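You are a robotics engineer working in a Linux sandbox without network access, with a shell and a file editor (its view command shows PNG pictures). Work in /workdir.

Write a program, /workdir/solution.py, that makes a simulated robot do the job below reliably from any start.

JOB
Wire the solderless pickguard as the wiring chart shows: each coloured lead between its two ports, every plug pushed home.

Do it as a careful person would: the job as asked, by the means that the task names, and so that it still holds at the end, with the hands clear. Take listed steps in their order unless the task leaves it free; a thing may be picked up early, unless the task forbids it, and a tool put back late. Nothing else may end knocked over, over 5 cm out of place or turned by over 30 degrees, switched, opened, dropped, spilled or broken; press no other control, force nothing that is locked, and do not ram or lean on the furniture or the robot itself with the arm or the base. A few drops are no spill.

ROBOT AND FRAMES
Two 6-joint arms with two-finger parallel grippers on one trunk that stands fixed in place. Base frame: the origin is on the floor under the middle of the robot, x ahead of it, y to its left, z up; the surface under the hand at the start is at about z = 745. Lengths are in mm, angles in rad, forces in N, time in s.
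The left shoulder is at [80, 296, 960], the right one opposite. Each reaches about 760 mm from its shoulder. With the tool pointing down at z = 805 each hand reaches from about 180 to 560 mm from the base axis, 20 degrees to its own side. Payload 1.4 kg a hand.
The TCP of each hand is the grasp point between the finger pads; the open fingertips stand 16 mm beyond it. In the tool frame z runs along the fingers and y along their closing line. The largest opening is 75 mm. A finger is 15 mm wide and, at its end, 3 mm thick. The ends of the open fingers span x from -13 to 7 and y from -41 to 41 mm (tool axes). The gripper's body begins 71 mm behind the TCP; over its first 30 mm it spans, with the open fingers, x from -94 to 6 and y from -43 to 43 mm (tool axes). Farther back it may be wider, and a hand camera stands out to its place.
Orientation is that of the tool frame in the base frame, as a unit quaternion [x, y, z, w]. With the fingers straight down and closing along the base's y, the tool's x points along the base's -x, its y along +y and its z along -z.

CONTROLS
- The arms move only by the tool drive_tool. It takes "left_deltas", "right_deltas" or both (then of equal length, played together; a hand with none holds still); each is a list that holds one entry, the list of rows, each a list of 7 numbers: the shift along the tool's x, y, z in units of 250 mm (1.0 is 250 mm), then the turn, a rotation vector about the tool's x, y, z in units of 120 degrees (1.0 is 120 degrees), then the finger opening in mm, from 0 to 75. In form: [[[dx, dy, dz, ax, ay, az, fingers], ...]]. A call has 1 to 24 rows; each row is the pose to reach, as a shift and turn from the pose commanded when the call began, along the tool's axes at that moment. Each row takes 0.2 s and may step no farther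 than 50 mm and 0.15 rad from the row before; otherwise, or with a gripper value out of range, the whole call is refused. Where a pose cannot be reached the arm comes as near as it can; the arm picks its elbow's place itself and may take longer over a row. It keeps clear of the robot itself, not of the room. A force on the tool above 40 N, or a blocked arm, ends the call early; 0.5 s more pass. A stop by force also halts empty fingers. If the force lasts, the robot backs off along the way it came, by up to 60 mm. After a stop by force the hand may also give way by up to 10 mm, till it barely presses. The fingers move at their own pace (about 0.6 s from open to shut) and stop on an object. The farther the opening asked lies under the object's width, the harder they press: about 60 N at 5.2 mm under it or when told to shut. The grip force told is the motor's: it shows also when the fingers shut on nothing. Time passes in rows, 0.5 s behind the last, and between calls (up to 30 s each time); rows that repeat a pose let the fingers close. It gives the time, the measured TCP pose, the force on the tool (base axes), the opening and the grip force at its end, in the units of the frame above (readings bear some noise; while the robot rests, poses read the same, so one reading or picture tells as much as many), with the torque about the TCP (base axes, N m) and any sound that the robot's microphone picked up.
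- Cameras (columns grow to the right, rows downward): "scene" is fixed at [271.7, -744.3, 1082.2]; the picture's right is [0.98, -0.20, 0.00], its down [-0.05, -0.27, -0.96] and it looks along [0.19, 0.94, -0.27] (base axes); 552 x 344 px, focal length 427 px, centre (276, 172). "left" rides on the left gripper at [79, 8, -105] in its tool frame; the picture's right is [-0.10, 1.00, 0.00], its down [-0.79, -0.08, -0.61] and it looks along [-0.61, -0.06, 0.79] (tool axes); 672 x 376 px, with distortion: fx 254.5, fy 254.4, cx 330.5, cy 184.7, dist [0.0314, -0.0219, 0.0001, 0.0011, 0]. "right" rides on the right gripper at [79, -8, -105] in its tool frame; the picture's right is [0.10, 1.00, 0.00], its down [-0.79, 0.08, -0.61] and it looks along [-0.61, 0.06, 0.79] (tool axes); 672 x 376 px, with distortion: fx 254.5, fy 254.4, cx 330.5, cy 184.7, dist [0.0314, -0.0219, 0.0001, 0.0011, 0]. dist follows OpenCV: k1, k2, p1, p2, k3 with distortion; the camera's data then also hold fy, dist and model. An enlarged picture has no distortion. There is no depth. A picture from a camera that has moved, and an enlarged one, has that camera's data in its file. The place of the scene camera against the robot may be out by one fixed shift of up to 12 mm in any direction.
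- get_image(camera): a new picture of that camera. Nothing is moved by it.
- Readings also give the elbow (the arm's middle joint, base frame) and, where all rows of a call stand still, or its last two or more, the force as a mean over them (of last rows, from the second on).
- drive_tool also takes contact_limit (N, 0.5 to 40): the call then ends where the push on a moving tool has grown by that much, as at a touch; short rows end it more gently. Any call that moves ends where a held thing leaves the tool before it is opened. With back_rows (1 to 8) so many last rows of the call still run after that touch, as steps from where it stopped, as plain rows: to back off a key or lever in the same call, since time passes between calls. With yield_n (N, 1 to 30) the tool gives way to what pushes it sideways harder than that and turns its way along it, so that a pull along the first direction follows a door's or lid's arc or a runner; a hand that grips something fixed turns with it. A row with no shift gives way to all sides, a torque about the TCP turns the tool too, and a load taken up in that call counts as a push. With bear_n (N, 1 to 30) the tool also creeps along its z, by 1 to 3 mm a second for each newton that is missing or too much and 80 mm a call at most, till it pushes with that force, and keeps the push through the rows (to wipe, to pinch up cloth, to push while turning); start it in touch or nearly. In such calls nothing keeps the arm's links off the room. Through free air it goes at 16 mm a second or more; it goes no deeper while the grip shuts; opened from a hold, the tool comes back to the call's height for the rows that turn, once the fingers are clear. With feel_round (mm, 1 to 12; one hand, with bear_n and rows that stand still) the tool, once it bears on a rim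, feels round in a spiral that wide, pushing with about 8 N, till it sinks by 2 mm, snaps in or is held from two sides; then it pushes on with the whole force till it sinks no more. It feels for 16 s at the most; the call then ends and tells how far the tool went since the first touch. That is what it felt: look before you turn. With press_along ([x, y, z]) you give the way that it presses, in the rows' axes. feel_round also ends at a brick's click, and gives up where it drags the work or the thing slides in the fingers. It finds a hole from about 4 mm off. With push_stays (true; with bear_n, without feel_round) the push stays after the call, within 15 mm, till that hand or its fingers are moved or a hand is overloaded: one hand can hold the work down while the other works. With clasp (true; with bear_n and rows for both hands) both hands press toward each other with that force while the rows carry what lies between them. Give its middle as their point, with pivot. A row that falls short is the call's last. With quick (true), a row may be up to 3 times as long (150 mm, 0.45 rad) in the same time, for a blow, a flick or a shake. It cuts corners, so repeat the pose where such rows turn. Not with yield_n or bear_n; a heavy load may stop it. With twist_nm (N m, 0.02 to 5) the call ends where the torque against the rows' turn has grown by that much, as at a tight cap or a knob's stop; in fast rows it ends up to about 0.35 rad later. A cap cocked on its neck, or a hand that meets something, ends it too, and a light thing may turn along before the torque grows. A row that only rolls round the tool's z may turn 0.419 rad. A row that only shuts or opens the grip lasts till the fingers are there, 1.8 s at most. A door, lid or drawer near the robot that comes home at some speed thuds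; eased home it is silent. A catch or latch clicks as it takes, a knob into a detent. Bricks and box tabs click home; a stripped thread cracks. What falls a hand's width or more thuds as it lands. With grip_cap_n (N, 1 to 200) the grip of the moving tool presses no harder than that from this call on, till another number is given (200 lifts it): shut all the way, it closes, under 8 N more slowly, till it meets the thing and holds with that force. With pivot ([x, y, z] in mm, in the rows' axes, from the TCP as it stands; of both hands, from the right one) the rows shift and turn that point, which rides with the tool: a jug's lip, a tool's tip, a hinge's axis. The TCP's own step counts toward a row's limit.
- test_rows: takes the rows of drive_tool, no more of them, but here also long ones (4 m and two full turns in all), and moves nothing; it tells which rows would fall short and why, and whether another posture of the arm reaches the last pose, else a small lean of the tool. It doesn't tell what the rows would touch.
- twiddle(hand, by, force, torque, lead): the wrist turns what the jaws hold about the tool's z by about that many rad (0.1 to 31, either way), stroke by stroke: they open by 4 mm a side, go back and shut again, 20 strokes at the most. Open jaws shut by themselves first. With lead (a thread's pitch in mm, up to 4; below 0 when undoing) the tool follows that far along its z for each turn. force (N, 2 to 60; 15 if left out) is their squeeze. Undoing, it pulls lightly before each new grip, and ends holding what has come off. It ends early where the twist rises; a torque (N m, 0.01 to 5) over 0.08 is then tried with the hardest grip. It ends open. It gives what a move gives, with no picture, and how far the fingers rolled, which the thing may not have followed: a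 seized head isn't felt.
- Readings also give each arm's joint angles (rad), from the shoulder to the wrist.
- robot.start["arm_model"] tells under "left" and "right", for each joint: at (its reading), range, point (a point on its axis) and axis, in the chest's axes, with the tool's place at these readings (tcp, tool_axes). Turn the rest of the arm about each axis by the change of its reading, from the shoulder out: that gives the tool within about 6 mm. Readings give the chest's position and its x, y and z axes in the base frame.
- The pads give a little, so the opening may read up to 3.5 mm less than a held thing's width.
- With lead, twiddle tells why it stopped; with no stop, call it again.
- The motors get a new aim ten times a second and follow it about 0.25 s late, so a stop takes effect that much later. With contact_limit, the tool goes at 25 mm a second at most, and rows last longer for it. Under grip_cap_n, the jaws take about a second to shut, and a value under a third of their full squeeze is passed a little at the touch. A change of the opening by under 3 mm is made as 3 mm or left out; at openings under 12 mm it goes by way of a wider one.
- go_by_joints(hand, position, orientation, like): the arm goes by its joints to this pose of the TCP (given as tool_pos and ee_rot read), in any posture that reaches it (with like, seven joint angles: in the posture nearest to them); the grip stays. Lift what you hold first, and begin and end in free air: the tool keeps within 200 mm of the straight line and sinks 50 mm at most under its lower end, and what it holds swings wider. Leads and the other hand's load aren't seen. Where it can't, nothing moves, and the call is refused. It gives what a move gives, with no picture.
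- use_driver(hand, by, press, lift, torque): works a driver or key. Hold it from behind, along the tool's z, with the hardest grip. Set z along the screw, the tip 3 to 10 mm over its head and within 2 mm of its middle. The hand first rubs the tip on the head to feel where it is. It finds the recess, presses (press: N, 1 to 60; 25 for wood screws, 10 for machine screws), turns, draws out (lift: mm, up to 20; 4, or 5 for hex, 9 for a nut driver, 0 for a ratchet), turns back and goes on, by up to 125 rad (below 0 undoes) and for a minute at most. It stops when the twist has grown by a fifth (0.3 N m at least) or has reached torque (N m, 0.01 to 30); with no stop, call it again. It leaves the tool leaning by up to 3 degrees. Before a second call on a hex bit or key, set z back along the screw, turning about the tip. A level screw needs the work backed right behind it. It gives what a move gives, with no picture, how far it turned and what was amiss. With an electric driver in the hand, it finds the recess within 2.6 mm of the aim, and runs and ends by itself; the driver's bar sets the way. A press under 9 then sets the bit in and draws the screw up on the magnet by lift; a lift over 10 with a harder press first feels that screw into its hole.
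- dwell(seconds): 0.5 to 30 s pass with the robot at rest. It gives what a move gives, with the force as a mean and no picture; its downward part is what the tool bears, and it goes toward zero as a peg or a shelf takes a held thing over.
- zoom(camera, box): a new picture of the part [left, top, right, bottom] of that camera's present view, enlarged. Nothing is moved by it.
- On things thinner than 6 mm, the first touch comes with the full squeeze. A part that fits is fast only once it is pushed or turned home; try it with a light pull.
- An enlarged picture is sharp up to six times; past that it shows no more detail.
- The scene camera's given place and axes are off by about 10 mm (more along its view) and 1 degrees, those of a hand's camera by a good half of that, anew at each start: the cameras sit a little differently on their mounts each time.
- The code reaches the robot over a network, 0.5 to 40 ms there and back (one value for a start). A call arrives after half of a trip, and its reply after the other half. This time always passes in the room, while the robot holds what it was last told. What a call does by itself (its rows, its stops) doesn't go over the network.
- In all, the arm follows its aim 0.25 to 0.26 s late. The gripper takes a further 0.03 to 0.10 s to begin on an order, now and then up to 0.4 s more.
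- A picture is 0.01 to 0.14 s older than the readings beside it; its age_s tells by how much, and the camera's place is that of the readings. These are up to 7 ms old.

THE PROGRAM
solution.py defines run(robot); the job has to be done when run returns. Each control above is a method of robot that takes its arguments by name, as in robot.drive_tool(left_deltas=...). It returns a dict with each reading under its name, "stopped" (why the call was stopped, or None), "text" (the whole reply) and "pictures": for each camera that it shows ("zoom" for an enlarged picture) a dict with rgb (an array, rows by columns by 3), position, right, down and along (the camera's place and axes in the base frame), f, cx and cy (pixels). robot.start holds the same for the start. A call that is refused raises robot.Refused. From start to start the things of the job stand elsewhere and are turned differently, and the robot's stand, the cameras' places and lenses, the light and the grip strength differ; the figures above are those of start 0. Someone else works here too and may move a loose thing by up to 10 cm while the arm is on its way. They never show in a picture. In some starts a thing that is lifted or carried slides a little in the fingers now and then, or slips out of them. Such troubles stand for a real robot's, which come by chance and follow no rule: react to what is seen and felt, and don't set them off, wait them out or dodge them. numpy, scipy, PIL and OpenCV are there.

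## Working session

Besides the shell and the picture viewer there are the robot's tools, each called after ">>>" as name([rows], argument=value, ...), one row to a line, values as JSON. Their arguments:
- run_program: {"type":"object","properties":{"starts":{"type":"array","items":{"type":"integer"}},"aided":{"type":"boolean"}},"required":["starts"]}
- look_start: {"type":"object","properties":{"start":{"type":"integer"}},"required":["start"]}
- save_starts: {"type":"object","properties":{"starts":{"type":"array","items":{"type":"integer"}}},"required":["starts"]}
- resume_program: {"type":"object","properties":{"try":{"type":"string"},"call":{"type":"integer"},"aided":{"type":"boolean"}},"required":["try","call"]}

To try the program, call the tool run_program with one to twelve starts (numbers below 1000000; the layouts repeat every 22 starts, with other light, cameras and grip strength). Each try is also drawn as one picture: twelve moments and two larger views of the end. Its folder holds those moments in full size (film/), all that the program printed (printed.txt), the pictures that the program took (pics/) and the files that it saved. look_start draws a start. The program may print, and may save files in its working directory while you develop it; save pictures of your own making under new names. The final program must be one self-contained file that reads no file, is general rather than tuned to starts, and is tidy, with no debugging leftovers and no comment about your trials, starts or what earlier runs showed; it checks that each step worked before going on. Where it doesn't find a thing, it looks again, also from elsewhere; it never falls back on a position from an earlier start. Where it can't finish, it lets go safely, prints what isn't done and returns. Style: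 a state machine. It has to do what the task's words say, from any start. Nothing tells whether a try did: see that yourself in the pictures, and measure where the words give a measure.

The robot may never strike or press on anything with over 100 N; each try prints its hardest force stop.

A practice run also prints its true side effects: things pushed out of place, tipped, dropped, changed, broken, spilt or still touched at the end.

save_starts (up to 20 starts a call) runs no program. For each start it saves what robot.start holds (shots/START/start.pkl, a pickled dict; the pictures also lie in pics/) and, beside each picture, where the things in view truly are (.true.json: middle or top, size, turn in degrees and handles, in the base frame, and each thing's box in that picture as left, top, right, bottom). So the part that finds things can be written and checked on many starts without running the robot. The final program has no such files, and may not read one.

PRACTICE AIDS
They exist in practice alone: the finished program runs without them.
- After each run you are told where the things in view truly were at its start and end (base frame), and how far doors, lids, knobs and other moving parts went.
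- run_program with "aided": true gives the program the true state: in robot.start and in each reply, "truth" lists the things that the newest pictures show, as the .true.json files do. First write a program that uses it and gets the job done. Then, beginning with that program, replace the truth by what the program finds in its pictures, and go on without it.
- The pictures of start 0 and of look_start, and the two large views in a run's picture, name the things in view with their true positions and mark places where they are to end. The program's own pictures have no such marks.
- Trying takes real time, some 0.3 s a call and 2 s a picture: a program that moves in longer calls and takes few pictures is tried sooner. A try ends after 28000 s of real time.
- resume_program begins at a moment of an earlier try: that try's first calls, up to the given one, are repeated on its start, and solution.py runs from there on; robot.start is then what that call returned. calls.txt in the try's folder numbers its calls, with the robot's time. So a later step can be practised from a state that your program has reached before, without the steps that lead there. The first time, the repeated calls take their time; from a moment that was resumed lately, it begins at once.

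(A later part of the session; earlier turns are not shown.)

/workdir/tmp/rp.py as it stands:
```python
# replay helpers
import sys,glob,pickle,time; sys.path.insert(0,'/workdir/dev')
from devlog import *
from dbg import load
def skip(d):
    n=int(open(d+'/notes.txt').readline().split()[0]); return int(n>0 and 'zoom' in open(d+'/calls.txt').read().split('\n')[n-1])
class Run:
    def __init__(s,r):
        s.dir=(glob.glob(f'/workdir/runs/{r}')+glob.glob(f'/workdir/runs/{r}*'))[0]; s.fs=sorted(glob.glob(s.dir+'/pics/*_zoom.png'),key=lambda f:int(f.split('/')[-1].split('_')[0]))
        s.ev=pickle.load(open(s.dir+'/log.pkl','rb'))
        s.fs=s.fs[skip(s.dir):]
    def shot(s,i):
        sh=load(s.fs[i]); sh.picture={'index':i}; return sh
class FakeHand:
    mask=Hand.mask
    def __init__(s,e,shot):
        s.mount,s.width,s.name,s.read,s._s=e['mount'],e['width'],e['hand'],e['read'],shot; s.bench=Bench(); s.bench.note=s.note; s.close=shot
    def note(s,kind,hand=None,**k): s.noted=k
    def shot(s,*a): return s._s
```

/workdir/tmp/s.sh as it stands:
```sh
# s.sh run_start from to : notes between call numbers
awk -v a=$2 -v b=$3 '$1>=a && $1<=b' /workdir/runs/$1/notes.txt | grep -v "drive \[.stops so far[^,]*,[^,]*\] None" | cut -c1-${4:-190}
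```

```bash
cd /workdir; grep -E "=====|TROUBLE|arrange|face|release|no way" runs/036_start79/notes.txt | cut -c1-220; echo; grep -E "=====|TROUBLE|arrange|face|release|no way" runs/036_start101/notes.txt | cut -c1-220
```

```text
0 t0.0 ===== CALIBRATE None [] real 0 cpu 0
3 t2.1 ===== LOCATE None [] real 6 cpu 0
6 t4.0 ===== SURVEY None [] real 11 cpu 1
9 t5.9 ===== CHOOSE None [] real 17 cpu 2
9 t5.9 ===== TAKE white ['SELECTOR N', 'NECK'] real 17 cpu 2
21 t17.3 ===== LIFT white ['SELECTOR N', 'NECK'] real 41 cpu 3
23 t23.0 ===== CATCH white ['SELECTOR N', 'NECK'] real 53 cpu 3
37 t49.9 ===== LOWER white ['SELECTOR N', 'NECK'] real 121 cpu 10
44 t56.1 ===== SEAT white ['SELECTOR N', 'NECK'] real 146 cpu 11
70 t82.7 ===== SEAT white ['SELECTOR N', 'NECK'] real 214 cpu 12
86 t106.9 ===== CHOOSE white ['SELECTOR N', 'NECK'] real 264 cpu 13
86 t106.9 ===== TAKE yellow ['SELECTOR M', 'MIDDLE'] real 264 cpu 13
97 t115.5 ===== LIFT yellow ['SELECTOR M', 'MIDDLE'] real 283 cpu 14
99 t121.2 ===== CATCH yellow ['SELECTOR M', 'MIDDLE'] real 293 cpu 14
109 t141.2 ===== LOWER yellow ['SELECTOR M', 'MIDDLE'] real 332 cpu 19
114 t146.0 ===== SEAT yellow ['SELECTOR M', 'MIDDLE'] real 349 cpu 19
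131 t166.1 ===== SEAT yellow ['SELECTOR M', 'MIDDLE'] real 392 cpu 20
147 t188.5 ===== CHOOSE yellow ['SELECTOR M', 'MIDDLE'] real 437 cpu 21
147 t188.5 ===== TAKE red ['SELECTOR B', 'BRIDGE'] real 437 cpu 21
158 t197.9 ===== LIFT red ['SELECTOR B', 'BRIDGE'] real 455 cpu 22
160 t203.6 ===== CATCH red ['SELECTOR B', 'BRIDGE'] real 468 cpu 22
172 t226.6 ===== LOWER red ['SELECTOR B', 'BRIDGE'] real 513 cpu 28
177 t231.3 ===== SEAT red ['SELECTOR B', 'BRIDGE'] real 530 cpu 28
193 t250.3 ===== SEAT red ['SELECTOR B', 'BRIDGE'] real 566 cpu 29
209 t272.7 ===== CHOOSE red ['SELECTOR B', 'BRIDGE'] real 608 cpu 30
209 t272.7 ===== CHECK orange ['SELECTOR B', 'BRIDGE'] real 608 cpu 30
219 t275.0 ===== CHOOSE orange ['SELECTOR B', 'BRIDGE'] real 621 cpu 31
219 t275.0 ===== TAKE orange ['TREBLE OUT', 'BASS'] real 621 cpu 31
236 t290.8 ===== LIFT orange ['TREBLE OUT', 'BASS'] real 646 cpu 32
238 t296.7 ===== CATCH orange ['TREBLE OUT', 'BASS'] real 656 cpu 32
250 t319.7 ===== LOWER orange ['TREBLE OUT', 'BASS'] real 701 cpu 38
255 t324.8 ===== SEAT orange ['TREBLE OUT', 'BASS'] real 716 cpu 38
270 t343.0 ===== SEAT orange ['TREBLE OUT', 'BASS'] real 750 cpu 39
286 t365.0 ===== CHOOSE orange ['TREBLE OUT', 'BASS'] real 790 cpu 40
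286 t365.0 ===== TAKE black ['BATTERY', 'JACK 9V'] real 790 cpu 40
297 t373.7 ===== LIFT black ['BATTERY', 'JACK 9V'] real 805 cpu 41
299 t379.6 ===== CATCH black ['BATTERY', 'JACK 9V'] real 814 cpu 41
313 t405.9 ===== LOWER black ['BATTERY', 'JACK 9V'] real 858 cpu 48
318 t410.6 ===== SEAT black ['BATTERY', 'JACK 9V'] real 872 cpu 48
336 t433.1 ===== SEAT black ['BATTERY', 'JACK 9V'] real 915 cpu 49
353 t456.7 ===== CHOOSE black ['BATTERY', 'JACK 9V'] real 960 cpu 50
353 t456.7 ===== TAKE purple ['VOLUME OUT', 'JACK SIG'] real 960 cpu 50
361 t461.8 ===== TAKE purple ['VOLUME OUT', 'JACK SIG'] real 971 cpu 51
369 t466.9 ===== TAKE purple ['VOLUME OUT', 'JACK SIG'] real 982 cpu 52
369 t466.9 ===== FETCH purple ['VOLUME OUT', 'JACK SIG'] real 982 cpu 52
387 t487.4 ===== LIFT purple ['VOLUME OUT', 'JACK SIG'] real 1023 cpu 61
389 t492.8 ===== CATCH purple ['VOLUME OUT', 'JACK SIG'] real 1035 cpu 61
392 t501.7 l      no way u=[0.5  0.04 0.86] looks=1
395 t518.9 ===== CATCH purple ['VOLUME OUT', 'JACK SIG'] real 1080 cpu 71
399 t529.8 l      arrange u=[ 0.63 -0.07 -0.78] tool=[1. 0. 0.] pads=[ 0. -1. -0.] score=1.12 at=[ 420. -110. 1330.] turn=0.0 rise=17.0 n=34
412 t585.2 ===== EXCHANGE purple ['VOLUME OUT', 'JACK SIG'] real 1202 cpu 109
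412 t585.2 l      face cost=180.0 along=[0.04 1.   0.  ] leaving=[0.89 0.02 0.46] n=22
428 t607.4 l      release limit=0 pics=[179]
432 t616.7 ===== CATCH purple ['VOLUME OUT', 'JACK SIG'] real 1269 cpu 113
435 t622.9 l      no way u=[0.83 0.05 0.56] looks=1
438 t643.8 ===== CATCH purple ['VOLUME OUT', 'JACK SIG'] real 1318 cpu 127
442 t654.6 l      arrange u=[ 0.78 -0.01  0.63] tool=[ 0. -1.  0.] pads=[ 0. -0. -1.] score=1.03 at=[ 405.  -95. 1090.] turn=30.0 rise=0.0 n=42
453 t706.6 ===== EXCHANGE purple ['VOLUME OUT', 'JACK SIG'] real 1437 cpu 166
453 t706.6 l      face cost=90.0 along=[0.53 0.85 0.  ] leaving=[ 0.95 -0.28 -0.14] n=21
469 t731.4 l      release limit=15 pics=[188]
474 t741.9 ===== CATCH purple ['VOLUME OUT', 'JACK SIG'] real 1500 cpu 175
477 t749.0 l      no way u=[ 0.97 -0.16  0.21] looks=1
480 t770.7 ===== CATCH purple ['VOLUME OUT', 'JACK SIG'] real 1545 cpu 190
491 t790.1 !!!!! TROUBLE the left hand cannot reach where it is to go
492 t790.1 ===== RECOVER purple ['VOLUME OUT', 'JACK SIG'] real 1574 cpu 194
497 t799.2 ===== LIFT purple ['VOLUME OUT', 'JACK SIG'] real 1581 cpu 194
497 t799.2 ===== CATCH purple ['VOLUME OUT', 'JACK SIG'] real 1581 cpu 194
509 t822.6 ===== EXCHANGE purple ['VOLUME OUT', 'JACK SIG'] real 1620 cpu 200
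509 t822.6 r      face cost=50.0 along=[-0.5  -0.8  -0.34] leaving=[0.99 0.   0.17] n=45
524 t843.5 r      release limit=0 pics=[200]
528 t850.5 ===== CATCH purple ['VOLUME OUT', 'JACK SIG'] real 1672 cpu 205
540 t872.2 ===== LOWER purple ['VOLUME OUT', 'JACK SIG'] real 1711 cpu 211
545 t877.1 ===== SEAT purple ['VOLUME OUT', 'JACK SIG'] real 1726 cpu 211
660 t1011.9 !!!!! TROUBLE the purple plug does not go into VOLUME OUT
661 t1011.9 ===== RECOVER purple ['VOLUME OUT', 'JACK SIG'] real 2010 cpu 217
663 t1014.1 ===== LOWER purple ['VOLUME OUT', 'JACK SIG'] real 2013 cpu 217
668 t1017.1 ===== SEAT purple ['TREBLE IN', 'JACK SIG'] real 2023 cpu 217
683 t1035.0 ===== SEAT purple ['TREBLE IN', 'JACK SIG'] real 2058 cpu 218
797 t1173.6 !!!!! TROUBLE the purple plug does not go into TREBLE IN
798 t1173.6 ===== RECOVER purple ['TREBLE IN', 'JACK SIG'] real 2331 cpu 224
805 t1184.3 ===== CHOOSE purple ['TREBLE IN', 'JACK SIG'] real 2343 cpu 224
805 t1184.3 ===== TAKE purple ['VOLUME IN', 'JACK SIG'] real 2343 cpu 224
816 t1193.7 ===== LIFT purple ['VOLUME IN', 'JACK SIG'] real 2360 cpu 225
818 t1198.4 ===== CATCH purple ['VOLUME IN', 'JACK SIG'] real 2371 cpu 225
821 t1207.0 l      no way u=[0.94 0.32 0.14] looks=1
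824 t1228.8 ===== CATCH purple ['VOLUME IN', 'JACK SIG'] real 2423 cpu 240
828 t1239.8 l      arrange u=[-0.7   0.53 -0.47] tool=[ 0.21  0.   -0.98] pads=[0. 1. 0.] score=0.48 at=[ 400.  -90. 1400.] turn=-30.0 rise=34.0 n=4
835 t1268.8 !!!!! TROUBLE the left hand cannot reach where it is to go
836 t1268.8 ===== RECOVER purple ['VOLUME IN', 'JACK SIG'] real 2493 cpu 254
841 t1277.7 ===== LIFT purple ['VOLUME IN', 'JACK SIG'] real 2503 cpu 254
841 t1277.7 ===== CATCH purple ['VOLUME IN', 'JACK SIG'] real 2503 cpu 254
845 t1288.4 l      arrange u=[ 0.73 -0.19 -0.66] tool=[ 0.21  0.   -0.98] pads=[0. 1. 0.] score=0.84 at=[ 400.  -90. 1400.] turn=15.0 rise=34.0 n=4
850 t1316.6 l      arrange u=[ 0.95  0.28 -0.14] tool=[0.5  0.   0.87] pads=[ 0. -1. -0.] score=1.12 at=[ 450. -110. 1250.] turn=0.0 rise=0.0 n=29
865 t1374.5 ===== EXCHANGE purple ['VOLUME IN', 'JACK SIG'] real 2682 cpu 303
865 t1374.5 l      face cost=0.0 along=[-0.47  0.88  0.  ] leaving=[ 0.89 -0.13  0.43] n=31
880 t1394.3 l      release limit=0 pics=[314]
884 t1402.2 !!!!! TROUBLE the purple plug is still not caught squarely
885 t1402.2 ===== RECOVER purple ['VOLUME IN', 'JACK SIG'] real 2739 cpu 308
888 t1405.6 ===== LIFT purple ['VOLUME IN', 'JACK SIG'] real 2743 cpu 308
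888 t1405.6 ===== CATCH purple ['VOLUME IN', 'JACK SIG'] real 2743 cpu 308
891 t1412.5 l      no way u=[ 0.69 -0.06  0.72] looks=1
894 t1430.0 ===== CATCH purple ['VOLUME IN', 'JACK SIG'] real 2781 cpu 319
898 t1440.8 l      arrange u=[ 0.64 -0.38  0.67] tool=[ 0. -1.  0.] pads=[ 0. -0. -1.] score=1.05 at=[ 470. -110. 1180.] turn=60.0 rise=0.0 n=31
902 t1482.9 l      arrange u=[0.69 0.01 0.72] tool=[ 0.87  0.   -0.5 ] pads=[0. 1. 0.] score=1.2 at=[ 470. -110. 1180.] turn=0.0 rise=0.0 n=76
913 t1535.7 ===== EXCHANGE purple ['VOLUME IN', 'JACK SIG'] real 2978 cpu 393
913 t1535.7 l      face cost=135.0 along=[-0.47  0.88  0.  ] leaving=[ 0.99  0.04 -0.14] n=18
931 t1559.5 l      release limit=0 pics=[325]
936 t1570.2 !!!!! TROUBLE the purple plug is still not caught squarely
937 t1570.2 ===== RECOVER purple ['VOLUME IN', 'JACK SIG'] real 3035 cpu 397
940 t1573.6 ===== LIFT purple ['VOLUME IN', 'JACK SIG'] real 3038 cpu 397
940 t1573.6 ===== CATCH purple ['VOLUME IN', 'JACK SIG'] real 3038 cpu 397
943 t1579.9 l      no way u=[-0.43  0.9   0.05] looks=1
946 t1599.1 ===== CATCH purple ['VOLUME IN', 'JACK SIG'] real 3072 cpu 409
950 t1609.9 l      arrange u=[ 0.89 -0.42  0.2 ] tool=[ 0.47  0.   -0.88] pads=[0. 1. 0.] score=1.09 at=[ 470. -110. 1180.] turn=15.0 rise=0.0 n=130
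965 t1655.5 ===== LOWER purple ['VOLUME IN', 'JACK SIG'] real 3164 cpu 431
970 t1660.4 ===== SEAT purple ['VOLUME IN', 'JACK SIG'] real 3177 cpu 431
995 t1690.9 ===== SEAT purple ['VOLUME IN', 'JACK SIG'] real 3258 cpu 433
1100 t1815.5 !!!!! TROUBLE the purple plug does not go into VOLUME IN

0 t0.0 ===== CALIBRATE None [] real 0 cpu 0
3 t2.0 ===== LOCATE None [] real 5 cpu 0
6 t4.1 ===== SURVEY None [] real 10 cpu 1
9 t5.7 ===== CHOOSE None [] real 14 cpu 1
9 t5.7 ===== TAKE white ['SELECTOR N', 'NECK'] real 14 cpu 1
21 t17.3 ===== LIFT white ['SELECTOR N', 'NECK'] real 37 cpu 3
23 t23.1 ===== CATCH white ['SELECTOR N', 'NECK'] real 50 cpu 3
37 t50.9 ===== LOWER white ['SELECTOR N', 'NECK'] real 120 cpu 10
44 t58.7 ===== SEAT white ['SELECTOR N', 'NECK'] real 149 cpu 12
61 t80.2 ===== SEAT white ['SELECTOR N', 'NECK'] real 198 cpu 13
77 t104.6 ===== CHOOSE white ['SELECTOR N', 'NECK'] real 249 cpu 14
77 t104.6 ===== TAKE yellow ['SELECTOR M', 'MIDDLE'] real 249 cpu 14
88 t113.4 ===== LIFT yellow ['SELECTOR M', 'MIDDLE'] real 266 cpu 15
90 t119.1 ===== CATCH yellow ['SELECTOR M', 'MIDDLE'] real 278 cpu 15
102 t141.9 ===== LOWER yellow ['SELECTOR M', 'MIDDLE'] real 323 cpu 20
107 t146.7 ===== SEAT yellow ['SELECTOR M', 'MIDDLE'] real 339 cpu 21
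123 t166.4 ===== SEAT yellow ['SELECTOR M', 'MIDDLE'] real 383 cpu 21
139 t189.9 ===== CHOOSE yellow ['SELECTOR M', 'MIDDLE'] real 432 cpu 22
139 t189.9 ===== TAKE red ['SELECTOR B', 'BRIDGE'] real 432 cpu 22
150 t199.4 ===== LIFT red ['SELECTOR B', 'BRIDGE'] real 451 cpu 23
152 t205.1 ===== CATCH red ['SELECTOR B', 'BRIDGE'] real 461 cpu 23
164 t228.1 ===== LOWER red ['SELECTOR B', 'BRIDGE'] real 507 cpu 29
169 t233.1 ===== SEAT red ['SELECTOR B', 'BRIDGE'] real 524 cpu 29
185 t252.3 ===== SEAT red ['SELECTOR B', 'BRIDGE'] real 562 cpu 30
202 t276.5 ===== CHOOSE red ['SELECTOR B', 'BRIDGE'] real 608 cpu 31
202 t276.5 ===== CHECK orange ['SELECTOR B', 'BRIDGE'] real 608 cpu 31
212 t278.8 ===== CHOOSE orange ['SELECTOR B', 'BRIDGE'] real 622 cpu 32
212 t278.8 ===== TAKE orange ['TREBLE OUT', 'BASS'] real 622 cpu 32
226 t293.4 ===== LIFT orange ['TREBLE OUT', 'BASS'] real 644 cpu 33
228 t299.4 ===== CATCH orange ['TREBLE OUT', 'BASS'] real 656 cpu 33
240 t322.5 ===== LOWER orange ['TREBLE OUT', 'BASS'] real 701 cpu 38
245 t327.7 ===== SEAT orange ['TREBLE OUT', 'BASS'] real 716 cpu 39
260 t346.7 ===== SEAT orange ['TREBLE OUT', 'BASS'] real 751 cpu 40
276 t368.9 ===== CHOOSE orange ['TREBLE OUT', 'BASS'] real 792 cpu 41
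276 t368.9 ===== TAKE black ['BATTERY', 'JACK 9V'] real 792 cpu 41
287 t377.8 ===== LIFT black ['BATTERY', 'JACK 9V'] real 807 cpu 42
289 t383.7 ===== CATCH black ['BATTERY', 'JACK 9V'] real 816 cpu 42
303 t410.6 ===== LOWER black ['BATTERY', 'JACK 9V'] real 861 cpu 48
308 t415.5 ===== SEAT black ['BATTERY', 'JACK 9V'] real 878 cpu 49
325 t436.6 ===== SEAT black ['BATTERY', 'JACK 9V'] real 924 cpu 50
342 t460.7 ===== CHOOSE black ['BATTERY', 'JACK 9V'] real 974 cpu 51
342 t460.7 ===== TAKE purple ['VOLUME OUT', 'JACK SIG'] real 974 cpu 51
350 t465.8 ===== TAKE purple ['VOLUME OUT', 'JACK SIG'] real 984 cpu 51
358 t471.1 ===== TAKE purple ['VOLUME OUT', 'JACK SIG'] real 995 cpu 52
358 t471.1 ===== FETCH purple ['VOLUME OUT', 'JACK SIG'] real 995 cpu 52
376 t491.7 ===== LIFT purple ['VOLUME OUT', 'JACK SIG'] real 1037 cpu 62
378 t496.8 ===== CATCH purple ['VOLUME OUT', 'JACK SIG'] real 1049 cpu 62
388 t514.9 !!!!! TROUBLE the left hand cannot reach where it is to go
389 t514.9 ===== RECOVER purple ['VOLUME OUT', 'JACK SIG'] real 1085 cpu 66
394 t525.9 ===== LIFT purple ['VOLUME OUT', 'JACK SIG'] real 1101 cpu 66
394 t525.9 ===== CATCH purple ['VOLUME OUT', 'JACK SIG'] real 1101 cpu 66
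398 t536.7 l      arrange u=[ 0.59 -0.07 -0.8 ] tool=[1. 0. 0.] pads=[ 0. -1. -0.] score=1.06 at=[ 420. -110. 1330.] turn=0.0 rise=17.0 n=41
411 t592.5 ===== EXCHANGE purple ['VOLUME OUT', 'JACK SIG'] real 1233 cpu 104
411 t592.5 l      face cost=135.0 along=[0.04 1.   0.  ] leaving=[0.89 0.03 0.46] n=25
427 t614.5 l      release limit=0 pics=[174]
431 t623.6 ===== CATCH purple ['VOLUME OUT', 'JACK SIG'] real 1305 cpu 108
434 t630.0 l      no way u=[0.8  0.02 0.6 ] looks=1
437 t651.3 ===== CATCH purple ['VOLUME OUT', 'JACK SIG'] real 1354 cpu 122
441 t662.1 l      arrange u=[0.83 0.01 0.56] tool=[ 0. -1.  0.] pads=[ 0. -0. -1.] score=1.05 at=[ 405.  -95. 1090.] turn=30.0 rise=0.0 n=46
450 t711.3 ===== EXCHANGE purple ['VOLUME OUT', 'JACK SIG'] real 1467 cpu 159
450 t711.3 l      face cost=135.0 along=[0.53 0.85 0.  ] leaving=[ 0.96 -0.22 -0.14] n=24
468 t739.0 l      release limit=15 pics=[182]
473 t749.6 ===== CATCH purple ['VOLUME OUT', 'JACK SIG'] real 1534 cpu 168
476 t756.7 l      no way u=[ 0.96 -0.16  0.23] looks=1
479 t778.7 ===== CATCH purple ['VOLUME OUT', 'JACK SIG'] real 1584 cpu 183
483 t789.6 l      arrange u=[ 0.98 -0.09  0.18] tool=[ 0.47  0.   -0.88] pads=[0. 1. 0.] score=0.97 at=[ 470. -110. 1180.] turn=-15.0 rise=0.0 n=5
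493 t820.2 ===== EXCHANGE purple ['VOLUME OUT', 'JACK SIG'] real 1653 cpu 198
493 t820.2 !!!!! TROUBLE the hands cannot pass the purple lead
494 t820.2 ===== RECOVER purple ['VOLUME OUT', 'JACK SIG'] real 1689 cpu 216
504 t849.2 !!!!! TROUBLE the right hand cannot reach where it is to go
505 t849.2 ===== RECOVER purple ['VOLUME OUT', 'JACK SIG'] real 1709 cpu 216
514 t858.4 !!!!! TROUBLE the right hand cannot reach where it is to go
515 t858.4 ===== RECOVER purple ['VOLUME OUT', 'JACK SIG'] real 1724 cpu 217
524 t867.9 !!!!! TROUBLE the right hand cannot reach where it is to go
525 t867.9 ===== RECOVER purple ['VOLUME OUT', 'JACK SIG'] real 1740 cpu 217
534 t879.4 !!!!! TROUBLE the right hand cannot reach where it is to go
535 t879.4 ===== RECOVER purple ['VOLUME OUT', 'JACK SIG'] real 1757 cpu 217
544 t890.2 !!!!! TROUBLE the right hand cannot reach where it is to go
```

```bash
cd /workdir/tmp; ./s.sh 036_start72 75 130 200; RUN=036 GAMMA=.7 python mo.py 3 0.9 1 72:13,14,15,16,17,18,35,37,39
```

```text
75 t94.2 r   fix [ 20.99 -25.86  92.23] jump [ 1.23 -0.33  0.14] 0.1 deg share 0.92 1314 [33] w 10.8
78 t96.4 r   fix [ 20.37 -25.37  85.52] jump [-0.88  1.31 -0.52] 0.2 deg share 0.87 1373 [34, 35] w 10.8
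78 t96.4 r     held [ 2.61  0.   17.33] lean 7.2 a -0.4 t 0.0 score 2.37 [35]
78 t96.4 r      line miss=[-0.1   0.45  3.9 ] F=[-2.8 -1.5  0.1]
79 t98.8 r      line miss=[-0.75 -0.3   1.14]
80 t101.0 r      line miss=[0.76 0.64 5.01]
85 t109.3 r      push depth=27 force=24.8 snapped=False
86 t111.2 r      rocked force=25.1 snapped=False
89 t112.9 r   fix [ 22.36 -27.02  77.91] jump [ 1.48 -2.12 -0.16] 0.3 deg share 0.86 1312 [36, 37] w 10.8
89 t112.9 r     held [ 2.79  0.   17.5 ] lean 6.7 a 0.3 t -0.5 score 2.70 [37]
89 t112.9 r      sunk nose=[ 1.77 -0.63 -3.9 ] F=[-1.3 -1.5 -0.1]
93 t116.5 r   fix [ 18.9  -24.38  82.98] jump [-1.63  1.61 -0.6 ] 0.3 deg share 0.86 1380 [38, 39] w 10.8
93 t116.5 r     held [ 2.7   0.   17.39] lean 7.2 a -0.2 t 0.5 score 2.53 [39]
93 t116.5 r      line miss=[-1.77  1.44  1.3 ] F=[2.1 1.8 0.3]
98 t125.1 r      push depth=27 force=25.1 snapped=False
99 t127.1 r      rocked force=23.3 snapped=False
102 t128.8 r   fix [ 22.38 -26.11  77.74] jump [ 1.26 -1.12  0.34] 0.2 deg share 0.86 1309 [40, 41] w 10.8
102 t128.8 r     held [ 2.61  0.   17.33] lean 7.2 a -0.1 t 0.0 score 2.47 [41]
102 t128.8 r      sunk nose=[ 1.79  0.18 -3.88] F=[ 1.3  1.5 -0.1]
106 t132.4 r   fix [ 21.33 -24.51  85.64] jump [-1.19  1.5   0.69] 0.2 deg share 0.86 1364 [42, 43] w 10.8
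106 t132.4 r     held [ 2.61  0.   17.33] lean 7.2 a -0.0 t 0.0 score 2.52 [43]
106 t132.4 r      line miss=[1.02 1.5  4.01] F=[-3.2 -1.7 -0.1]
111 t141.0 r      push depth=27 force=25.5 snapped=False
112 t142.8 r      rocked force=24.8 snapped=False
115 t144.5 r   fix [ 22.38 -26.49  77.51] jump [ 1.48 -1.7  -0.43] 0.3 deg share 0.86 1308 [44, 45] w 10.8
115 t144.5 r     held [ 2.95  0.   17.55] lean 7.2 a 0.4 t 0.0 score 2.49 [45]
115 t144.5 r      sunk nose=[ 1.52 -0.2  -4.36] F=[0.8 0.7 0.3]
119 t147.9 r   fix [ 21.98 -23.28  87.01] jump [-1.28  1.59  0.38] 0.3 deg share 0.88 1368 [46, 47] w 10.8
119 t147.9 r     held [ 2.94  0.   17.49] lean 7.7 a -0.1 t 0.5 score 2.63 [47]
119 t147.9 r      line miss=[1.37 2.67 5.19] F=[-0.7 -0.6 -0.3]
122 t150.3 r   fix [ 22.   -25.34  85.84] jump [ 0.14  0.07 -0.12] 0.2 deg share 0.89 1354 [48, 49] w 10.8
122 t150.3 r     held [ 2.87  0.   17.5 ] lean 7.2 a -0.0 t -0.5 score 2.51 [49]
122 t150.3 r      line miss=[1.6  0.66 4.02] F=[-1.7 -1.1 -0.1]
127 t159.1 r      push depth=27 force=25.3 snapped=False
128 t161.1 r      rocked force=25.3 snapped=False
```

View /workdir/tmp/m.png

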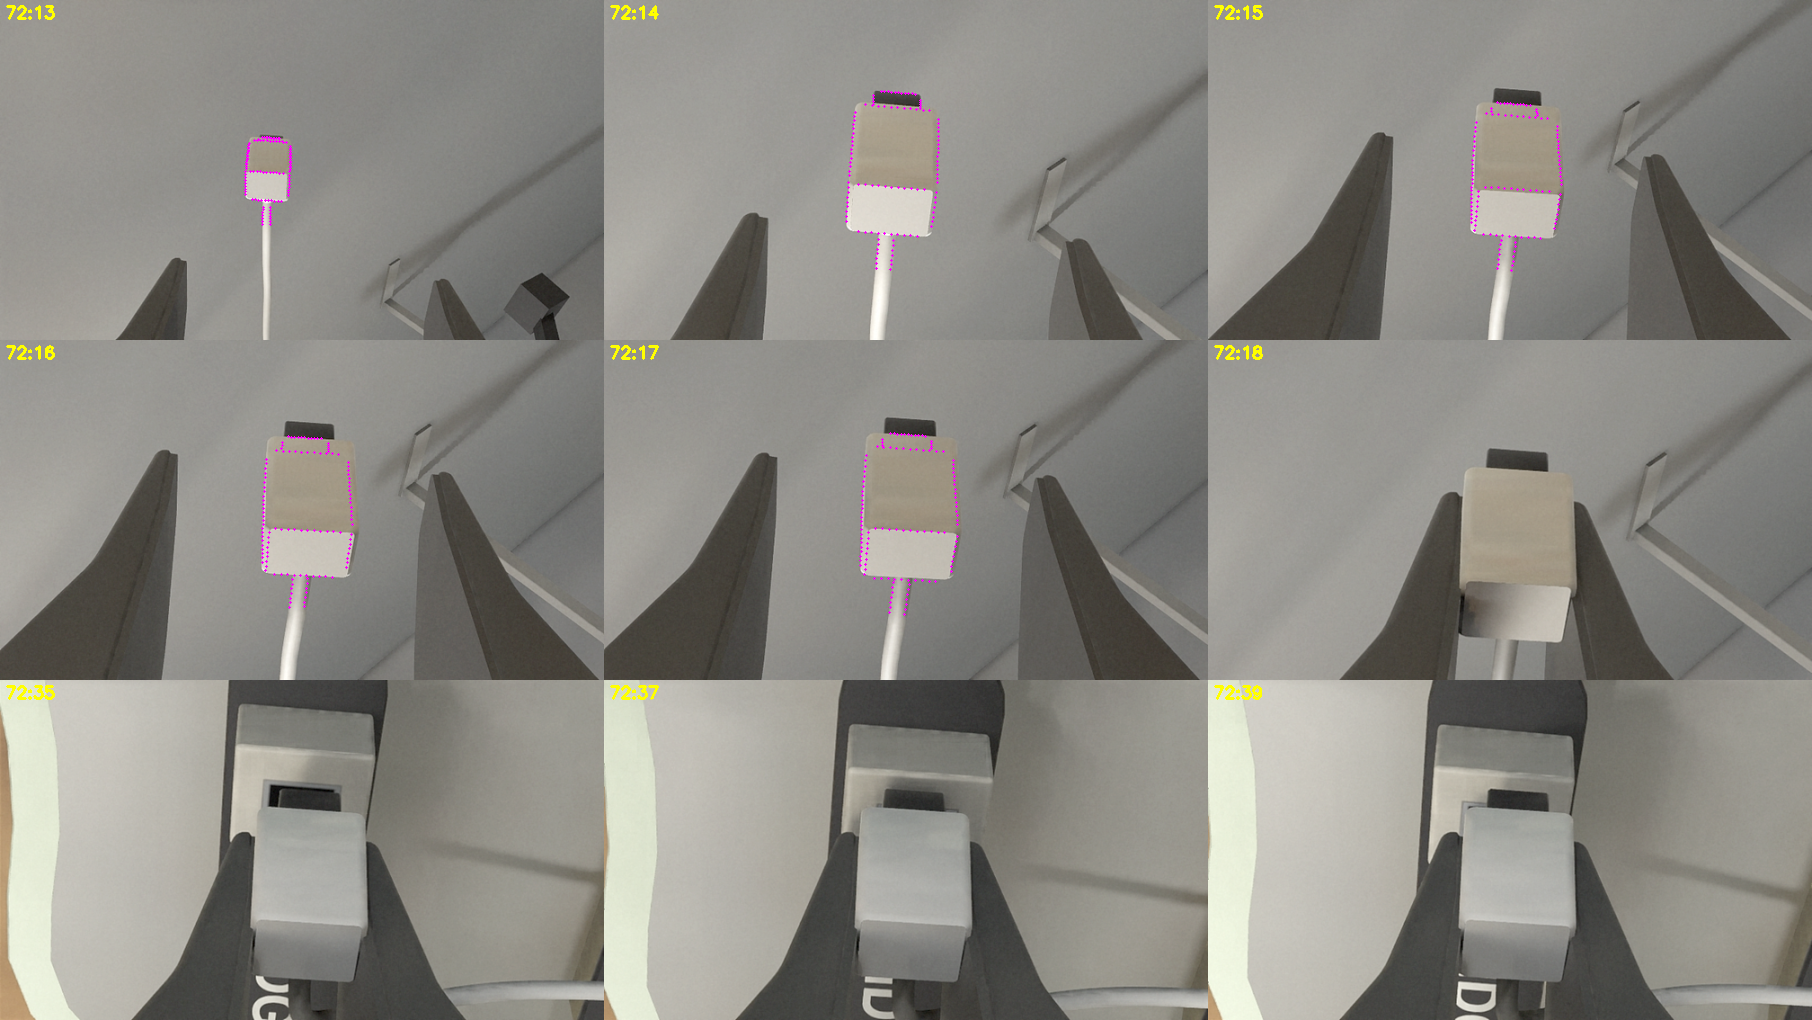

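```bash
cd /workdir/tmp; ./s.sh 036_start79 528 580 200; ./s.sh 036_start79 946 1025 200 | grep -E "loose|held|sunk|push|arrange"; cat rp.py
```

```text
528 t850.5 ===== CATCH purple ['VOLUME OUT', 'JACK SIG'] real 1672 cpu 205
531 t856.9 r     loose  [ 89.94  58.11 443.19] up [-54.25 -15.49] yaw -134 share 0.76 254 [201] merit 1.11 off 30 deg [15.1  17.64 -9.88]
533 t861.7 r     loose  [ 91.26  55.29 440.66] up [-54.48 -14.77] yaw -142 share 0.73 227 [202] merit 1.06 off 2 deg [-3.09 -1.69 -1.93]
535 t863.7 r     loose  [ 91.23  55.7  441.05] up [-54.44 -14.84] yaw -143 share 0.75 246 [203] merit 1.05 off 0 deg [0.4  0.13 0.38]
537 t866.5 r     loose  [ 91.38  55.04 440.91] up [-54.46 -14.73] yaw -144 share 0.73 230 [204] merit 1.04 off 0 deg [-0.68 -0.06 -0.13]
539 t869.0 r     held [ 2.95  0.   20.98] lean 11.9 a -0.0 t 0.0 score 3.47 [205]
540 t872.2 ===== LOWER purple ['VOLUME OUT', 'JACK SIG'] real 1711 cpu 211
542 t875.7 r   fix [ -19.69 -165.64  158.21] jump [ 0.51 -0.63  0.3 ] 0.1 deg share 0.81 1423 [206] w 10.8
543 t875.7 l   fix [-19.34 -42.98 150.72] jump [ 1.57  1.32 -0.03] 0.3 deg share 0.85 1545 [207] w 10.8
545 t877.1 l   fix [-22.65 -50.59  99.22] jump [-0.13 -0.26 -0.27] 0.4 deg share 0.85 1479 [208] w 10.8
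545 t877.1 ===== SEAT purple ['VOLUME OUT', 'JACK SIG'] real 1726 cpu 211
545 t877.1 l      carry tilt=0 stops=0 of=0
547 t878.4 l   fix [-20.97 -51.55  93.2 ] jump [ 0.46  0.6  -0.  ] 0.3 deg share 0.85 1463 [209] w 10.8
550 t880.5 l   fix [-21.77 -53.49  88.58] jump [-1.3  -1.42  0.08] 0.3 deg share 0.81 1603 [210, 211] w 10.8
550 t880.5 l     held [ 2.22  0.   20.14] lean 9.2 a -0.1 t -2.0 score 3.42 [211]
550 t880.5 l      line miss=[ 0.29 -1.31  4.31] F=[-0.5  0.   0.8]
551 t882.7 l      line miss=[0.66 1.01 3.38]
552 t884.8 l      line miss=[0.41 1.09 0.98]
556 t892.1 l      push depth=23 force=26.6 snapped=False
557 t894.0 l      rocked force=25.6 snapped=False
560 t895.5 l   fix [-19.1  -51.69  80.29] jump [ 1.12  1.45 -0.03] 0.4 deg share 0.77 1525 [212, 213] w 10.8
560 t895.5 l     held [ 2.08  0.   20.16] lean 8.2 a -0.0 t -1.0 score 3.10 [213]
560 t895.5 l      sunk nose=[ 1.94 -0.13 -4.05] F=[-1.6  2.4  0.9]
564 t898.9 l   fix [-20.97 -53.47  88.39] jump [-0.72 -1.29 -0.22] 0.4 deg share 0.81 1589 [214, 215] w 10.8
564 t898.9 l     held [ 2.23  0.   20.21] lean 8.7 a 0.1 t 0.5 score 2.95 [215]
564 t898.9 l      line miss=[-0.33 -1.47  3.97] F=[ 0.4 -0.1  1.3]
568 t906.4 l      push depth=23 force=24.3 snapped=False
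569 t908.1 l      rocked force=24.1 snapped=False
572 t909.7 l   fix [-19.85 -51.41  79.37] jump [0.58 0.98 0.14] 0.2 deg share 0.78 1520 [216, 217] w 10.8
572 t909.7 l     held [ 2.15  0.   20.15] lean 8.7 a -0.1 t 0.0 score 2.75 [217]
572 t909.7 l      sunk nose=[ 0.84  0.35 -4.97] F=[-1.6  1.8  0.8]
576 t913.2 l   fix [-22.22 -52.49  87.98] jump [-0.81 -1.17  0.1 ] 0.2 deg share 0.81 1616 [218, 219] w 10.8
576 t913.2 l     held [ 2.38  0.   20.18] lean 9.7 a 0.1 t 1.0 score 2.99 [219]
576 t913.2 l      line miss=[-1.67 -0.52  3.57] F=[0.1 1.3 0.2]
580 t920.5 l      push depth=23 force=26.6 snapped=False
950 t1609.9 l     loose  [ 125.73 -214.65  450.4 ] up [26.54 49.49] yaw -51 share 0.85 254 [328] merit 1.18 off 72 deg [ 13.43  18.7  -11.47]
950 t1609.9 l      arrange u=[ 0.89 -0.42  0.2 ] tool=[ 0.47  0.   -0.88] pads=[0. 1. 0.] score=1.09 at=[ 470. -110. 1180.] turn=15.0 rise=0.0 n=130
954 t1636.8 l     loose  [  98.99 -175.52  435.  ] up [17.62 52.96] yaw -109 share 0.78 251 [329] merit 1.14 off 27 deg [ 1.91 -4.92 -0.97]
956 t1641.1 l     loose  [  96.72 -176.51  432.93] up [19.5  52.53] yaw -118 share 0.70 245 [330] merit 0.99 off 3 deg [-2.11 -2.38 -0.56]
958 t1643.1 l     loose  [  97.56 -176.77  432.28] up [18.9  52.82] yaw -105 share 0.73 239 [331] merit 1.02 off 3 deg [ 0.78 -0.42 -0.62]
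960 t1646.4 l     loose  [  88.44 -187.76  451.08] up [16.31 52.89] yaw -82 share 0.45 242 [332] merit 0.85 off 8 deg [-2.61  0.31 23.46]
962 t1649.7 l     loose  [  92.62 -185.54  448.96] up [18.59 52.38] yaw -125 share 0.67 171 [333] merit 1.02 off 12 deg [ 2.97  1.38 -4.03]
964 t1651.8 l     held [ 3.98  0.   16.29] lean 30.2 a -0.2 t -0.5 score 2.72 [334]
975 t1663.9 r     held [ 3.54  0.   20.27] lean 12.2 a 0.2 t -0.5 score 3.38 [340]
979 t1673.2 r      push depth=15 force=25.9 snapped=False
983 t1676.1 r     held [ 3.54  0.   20.27] lean 12.2 a -0.0 t 0.0 score 3.18 [342]
983 t1676.1 r      sunk nose=[-0.26  1.85 -0.87] F=[-0.9  0.4  7. ]
987 t1679.6 r     held [ 3.66 -0.03 19.8 ] lean 11.2 a -0.0 t -1.0 score 3.24 [344]
990 t1686.2 r      push depth=19 force=20.5 snapped=True
993 t1687.1 r     held [ 3.51 -0.03 19.76] lean 10.7 a -0.1 t -0.5 score 2.83 [346]
993 t1687.1 r      sunk nose=[ 0.07 -0.03 -7.04] F=[-0.2 -0.4 10.3]
1002 t1698.3 l     held [ 3.98  0.   16.29] lean 30.2 a -0.0 t 0.0 score 2.39 [350]
1005 t1700.5 l     held [ 3.9   0.   16.23] lean 30.2 a -0.1 t 0.0 score 2.40 [352]
1009 t1708.9 l      push depth=19 force=26.1 snapped=False
1013 t1712.0 l     held [ 3.9   0.   16.23] lean 30.2 a -0.0 t 0.0 score 2.47 [354]
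1013 t1712.0 l      sunk nose=[ 1.73  1.01 -4.89] F=[-0.8  0.3 -0.6]
1017 t1715.4 l     held [ 3.9   0.   16.23] lean 30.2 a -0.0 t 0.0 score 2.28 [356]
1020 t1721.7 l      push depth=19 force=27.6 snapped=False
1024 t1724.9 l     held [ 3.97  0.   16.2 ] lean 30.7 a -0.0 t 0.5 score 2.48 [358]
1024 t1724.9 l      sunk nose=[ 0.67  1.18 -5.05] F=[-0.2  0.8  0.2]
# replay helpers
import sys,glob,pickle,time; sys.path.insert(0,'/workdir/dev')
from devlog import *
from dbg import load
def skip(d):
    n=int(open(d+'/notes.txt').readline().split()[0]); return int(n>0 and 'zoom' in open(d+'/calls.txt').read().split('\n')[n-1])
class Run:
    def __init__(s,r):
        s.dir=(glob.glob(f'/workdir/runs/{r}')+glob.glob(f'/workdir/runs/{r}*'))[0]; s.fs=sorted(glob.glob(s.dir+'/pics/*_zoom.png'),key=lambda f:int(f.split('/')[-1].split('_')[0]))
        s.ev=pickle.load(open(s.dir+'/log.pkl','rb'))
        s.fs=s.fs[skip(s.dir):]
    def shot(s,i):
        sh=load(s.fs[i]); sh.picture={'index':i}; return sh
class FakeHand:
    mask=Hand.mask
    def __init__(s,e,shot):
        s.mount,s.width,s.name,s.read,s._s=e['mount'],e['width'],e['hand'],e['read'],shot; s.bench=Bench(); s.bench.note=s.note; s.close=shot
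    def note(s,kind,hand=None,**k): s.noted=k
    def shot(s,*a): return s._s
```

```bash
cd /workdir; cat dev/vision.py
```

```text
from model import *

# ---------------------------------------------------------------------------
# Pictures, and fitting known edges to them
# ---------------------------------------------------------------------------


class Shot:
    """One picture, free of distortion. `read` is the camera's frame by the robot's readings."""

    def __init__(self, picture):
        self.rgb = np.ascontiguousarray(picture["rgb"])
        self.f = float(picture["f"])
        self.centre = np.array([picture["cx"], picture["cy"]]) - 0.5
        if picture.get("dist") is not None:
            K = np.array([[self.f, 0, self.centre[0]], [0, self.f, self.centre[1]], [0, 0, 1]])
            self.rgb = cv2.undistort(self.rgb, K, np.array(picture["dist"], float))
        axes = np.array([picture["right"], picture["down"], picture["along"]]).T
        self.read = frame(Rot.from_matrix(axes).as_matrix(), picture["position"])
        self.height, self.width = self.rgb.shape[:2]
        self.smooth = cv2.GaussianBlur(self.rgb.astype(np.float32), (0, 0), 0.7)
        self.covered = np.zeros((self.height, self.width), np.uint8)
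        self.known_slopes = {}

    def slopes(self, step):
        """The change of colour along the columns and the rows, over about so many pixels."""
        if step not in self.known_slopes:
            image = cv2.GaussianBlur(self.smooth, (0, 0), 0.7 * step)
            self.known_slopes[step] = [cv2.Sobel(image, -1, *d) * float(0.5 + 0.5 * step) for d in ((1, 0), (0, 1))]
        return self.known_slopes[step]

    def project(self, points):
        """Pixels of points given in the camera's frame."""
        return points[..., :2] / np.maximum(points[..., 2:], 1.0) * self.f + self.centre

    def inside(self, pixels, border=3):
        return ((pixels >= border) & (pixels < (self.width - 1 - border, self.height - 1 - border))).all(-1)

    def silhouette(self, hulls, grow=0.0):
        """The mask of convex bodies, each given by its corners in the camera's frame."""
        mask = np.zeros_like(self.covered)
        for hull in hulls:
            corners = cv2.convexHull(np.round(self.project(hull) * 8).clip(-2e5, 2e5).astype(np.int32))
            cv2.fillConvexPoly(mask, corners, 1, shift=3)
            if grow >= 1:
                cv2.polylines(mask, [corners], True, 1, int(2 * grow), shift=3)
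        return mask

    def sample(self, image, pixels):
        pixels = np.asarray(pixels, np.float32)
        return cv2.remap(image, pixels[..., 0], pixels[..., 1], cv2.INTER_LINEAR, borderMode=cv2.BORDER_REPLICATE)


class Trace:
    """Edges as they should lie in a picture whose camera has the given frame among them."""

    def __init__(self, shot, edges, camera):
        edges = edges.moved(inv(camera))
        pixels = shot.project(edges.point)
        keep = (edges.point[:, 2] > 20) & shot.inside(pixels)
        at = np.round(pixels[keep]).astype(int)
        keep[keep] = shot.covered[at[:, 1], at[:, 0]] == 0
        self.shot, self.edges, pixels = shot, edges[keep], pixels[keep]
        point = self.edges.point
        along = unit(shot.project(point + 0.1 * self.edges.along) - pixels)
        normal = along[:, ::-1] * (1, -1)
        outward = ((shot.project(point + 0.1 * self.edges.out) - pixels) * normal).sum(1, keepdims=True)
        self.normal = normal * np.where(outward < 0, -1, 1)
        scale = shot.f / point[:, 2:]
        self.pixels = pixels + self.normal * self.edges.round[:, None] * scale
        pull = np.c_[self.normal, -(self.normal * point[:, :2]).sum(1) / point[:, 2]] * scale
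        self.slope = np.c_[-pull, np.cross(pull, point)]

    def __len__(self):
        return len(self.pixels)

    def search(self, reach):
        """How far out the picture's edge lies at each point, in pixels, and how clear it is (0 to 1)."""
        steps = np.arange(-reach - 1, reach + 1.01, 0.5)
        across = self.pixels[:, None] + self.normal[:, None] * steps[:, None]
        side = self.normal[:, None, ::-1] * (1, -1)
        profile = sum(self.shot.sample(self.shot.smooth, across + k * side) for k in (-1, 0, 1)) / 3
        change = profile[:, 2:] - profile[:, :-2]
        colour = self.edges.colour[:, None]
        score = np.where(colour.any(2), (change * colour).sum(2), np.linalg.norm(change, axis=2) / 1.7)
        steps, rows = steps[1:-1], np.arange(len(self))
        best = (score * np.exp(-0.5 * (steps / reach) ** 2))[:, 1:-1].argmax(1) + 1
        for _ in range(2):
            best = np.clip(best + (score[rows, best + 1] > score[rows, best]) * 1
                           - (score[rows, best - 1] > score[rows, best]), 1, len(steps) - 2)
        a, b, c = (score[rows, best + k] for k in (-1, 0, 1))
        peak = (b >= a) & (b >= c)
        offset = steps[best] + peak * 0.25 * (a - c) / np.minimum(a - 2 * b + c, -1e-6)
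        return offset, peak * np.clip((b - 2.5) / 10, 0, 1)

    def match(self, reach, step):
        """How well the edges can be laid on the picture's by a shift of up to `reach` pixels, and that shift."""
        gx, gy = self.shot.slopes(step)
        some = slice(None, None, len(self) // 400 + 1)
        shifts = np.mgrid[-reach:reach + 0.1:step, -reach:reach + 0.1:step].reshape(2, -1).T
        at = self.pixels[some] + shifts[:, None]
        normal, colour = self.normal[some].astype(np.float32), self.edges.colour[some].astype(np.float32)
        change = self.shot.sample(gx, at) * normal[:, :1] + self.shot.sample(gy, at) * normal[:, 1:]
        score = np.where(colour.any(1), (change * colour).sum(2), np.linalg.norm(change, axis=2) / 1.7)
        score = np.tanh(score / 60).mean(1)
        return score.max(), shifts[score.argmax()]

    def best_shift(self, reach):
        return self.match(reach, max(1.0, reach / 14))[1]


def doubt(pivot, mm, degrees):
    """The information of a camera frame that is known to `mm` at the frame `pivot` and to `degrees` about it."""
    back = inv(pivot)
    R, p = back[:3, :3], back[:3, 3]
    A = np.block([[R, np.cross(np.eye(3), p) @ R], [np.zeros((3, 3)), R]])
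    sigma = np.r_[np.broadcast_to(mm, 3), np.radians(np.broadcast_to(degrees, 3))]
    return A.T @ (A / sigma[:, None] ** 2)


class Fit:
    """The camera frame that lays edges(eye) on the pictures, near a prior frame with the given information."""

    def __init__(self, shots, edges, prior, information, reaches, start=None):
        self.camera = prior if start is None else start
        self.good, self.count = 0.0, 0
        for reach in reaches:
            visible = edges(self.camera[:3, 3])
            traces = [t for t in (Trace(shot, visible, self.camera) for shot in shots) if len(t)]
            if not traces:
                break
            offset, clear = np.hstack([trace.search(reach) for trace in traces])
            slope = np.vstack([trace.slope for trace in traces])
            pull = information @ untwist(inv(self.camera) @ prior)
            step = np.zeros(6)
            for width in (1.0, 0.7, 0.5, 0.4, 0.33, 0.33):
                miss = offset - slope @ step
                weight = clear / (1 + (miss / (width * reach)) ** 2) ** 2
                step = np.linalg.solve((slope.T * weight) @ slope + information, (slope.T * weight) @ offset + pull)
            self.camera = self.camera @ twist(step)
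            self.good, self.count = float(((clear > 0.1) & (np.abs(miss) < 0.9)).sum()), len(miss)
            self.traces, self.miss, self.clear = traces, miss, clear  # DEV

    @property
    def share(self):
        return self.good / max(self.count, 1)


def slid(camera, shot, pixels, depth):
    """The camera frame, moved so that things at that depth shift by so many pixels."""
    return camera @ shift(*(-np.asarray(pixels) * depth / shot.f), 0)
```

```bash
cd /workdir/tmp; ./s.sh 036_start79 474 509 200; RUN=036 GAMMA=.7 python mo.py 4 0.7 1 79:189,190,191,192,193,194,195,196,197,198,211,213,331,332,333,334
```

```text
474 t741.9 ===== CATCH purple ['VOLUME OUT', 'JACK SIG'] real 1500 cpu 175
477 t749.0 l     loose  [  96.14 -159.89  440.15] up [ 44.88 -33.51] yaw -179 share 0.73 269 [189] merit 1.02 off 168 deg [-3.09  6.96 -9.08]
477 t749.0 l      no way u=[ 0.97 -0.16  0.21] looks=1
480 t770.7 ===== CATCH purple ['VOLUME OUT', 'JACK SIG'] real 1545 cpu 190
484 t781.5 l     loose  [ 132.86 -217.04  449.85] up [-43.85  35.53] yaw -13 share 0.84 247 [190] merit 1.17 off 14 deg [14.83 17.71 -6.64]
486 t785.7 l     loose  [ 133.45 -217.7   449.76] up [-44.04  35.06] yaw -10 share 0.84 247 [191] merit 1.20 off 2 deg [-0.15 -0.64  0.6 ]
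487 t787.2 l drive ['left hand out of reach, approached as far as the arm can: row 1 (row 1: the arm would meet the other arm; short by 10.0 mm and 0.017 rad)'] None F [-0.7  1.7 -0.7] w 35.6
488 t788.0 l drive ['left hand out of reach, approached as far as the arm can: row 1 (row 1: the arm would meet the other arm; short by 11.0 mm and 0.017 rad)'] None F [-1.6  0.9 -1. ] w 35.6
489 t788.7 l drive ['left hand out of reach, approached as far as the arm can: row 1 (row 1: the arm would meet the other arm; short by 11.0 mm and 0.017 rad)'] None F [-0.6  2.1 -1.4] w 35.6
490 t789.4 l drive ['left hand out of reach, approached as far as the arm can: row 1 (row 1: the arm would meet the other arm; short by 11.0 mm and 0.017 rad)'] None F [-1.4  1.3 -0.5] w 35.6
491 t790.1 l drive ['left hand out of reach, approached as far as the arm can: row 1 (row 1: the arm would meet the other arm; short by 11.0 mm and 0.017 rad)'] None F [-0.5  0.9 -0.5] w 35.6
491 t790.1 !!!!! TROUBLE the left hand cannot reach where it is to go
492 t790.1 SCENE 192
492 t790.1 ===== RECOVER purple ['VOLUME OUT', 'JACK SIG'] real 1574 cpu 194
497 t799.2 ===== LIFT purple ['VOLUME OUT', 'JACK SIG'] real 1581 cpu 194
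497 t799.2 ===== CATCH purple ['VOLUME OUT', 'JACK SIG'] real 1581 cpu 194
501 t810.1 l     loose  [ 117.63 -183.83  409.49] up [-33.83  44.54] yaw 164 share 0.86 210 [193] merit 1.04 off 16 deg [ -2.57 -15.62  17.18]
503 t815.6 l     loose  [ 119.23 -183.61  412.95] up [-34.16  44.77] yaw 168 share 0.53 248 [194] merit 0.82 off 2 deg [2.13 0.59 3.1 ]
505 t817.5 l     loose  [ 116.08 -180.61  408.01] up [-34.11  43.79] yaw 161 share 0.57 246 [195] merit 0.85 off 4 deg [-1.55  1.6  -6.18]
507 t820.1 l     loose  [ 117.44 -179.39  407.94] up [-34.37  43.79] yaw 162 share 0.59 246 [196] merit 0.86 off 1 deg [ 1.75 -0.23 -0.45]
509 t822.6 l     held [ 2.6   0.   20.14] lean 11.2 a -0.1 t 1.5 score 2.55 [197]
509 t822.6 ===== EXCHANGE purple ['VOLUME OUT', 'JACK SIG'] real 1620 cpu 200
509 t822.6 r      face cost=50.0 along=[-0.5  -0.8  -0.34] leaving=[0.99 0.   0.17] n=45
```

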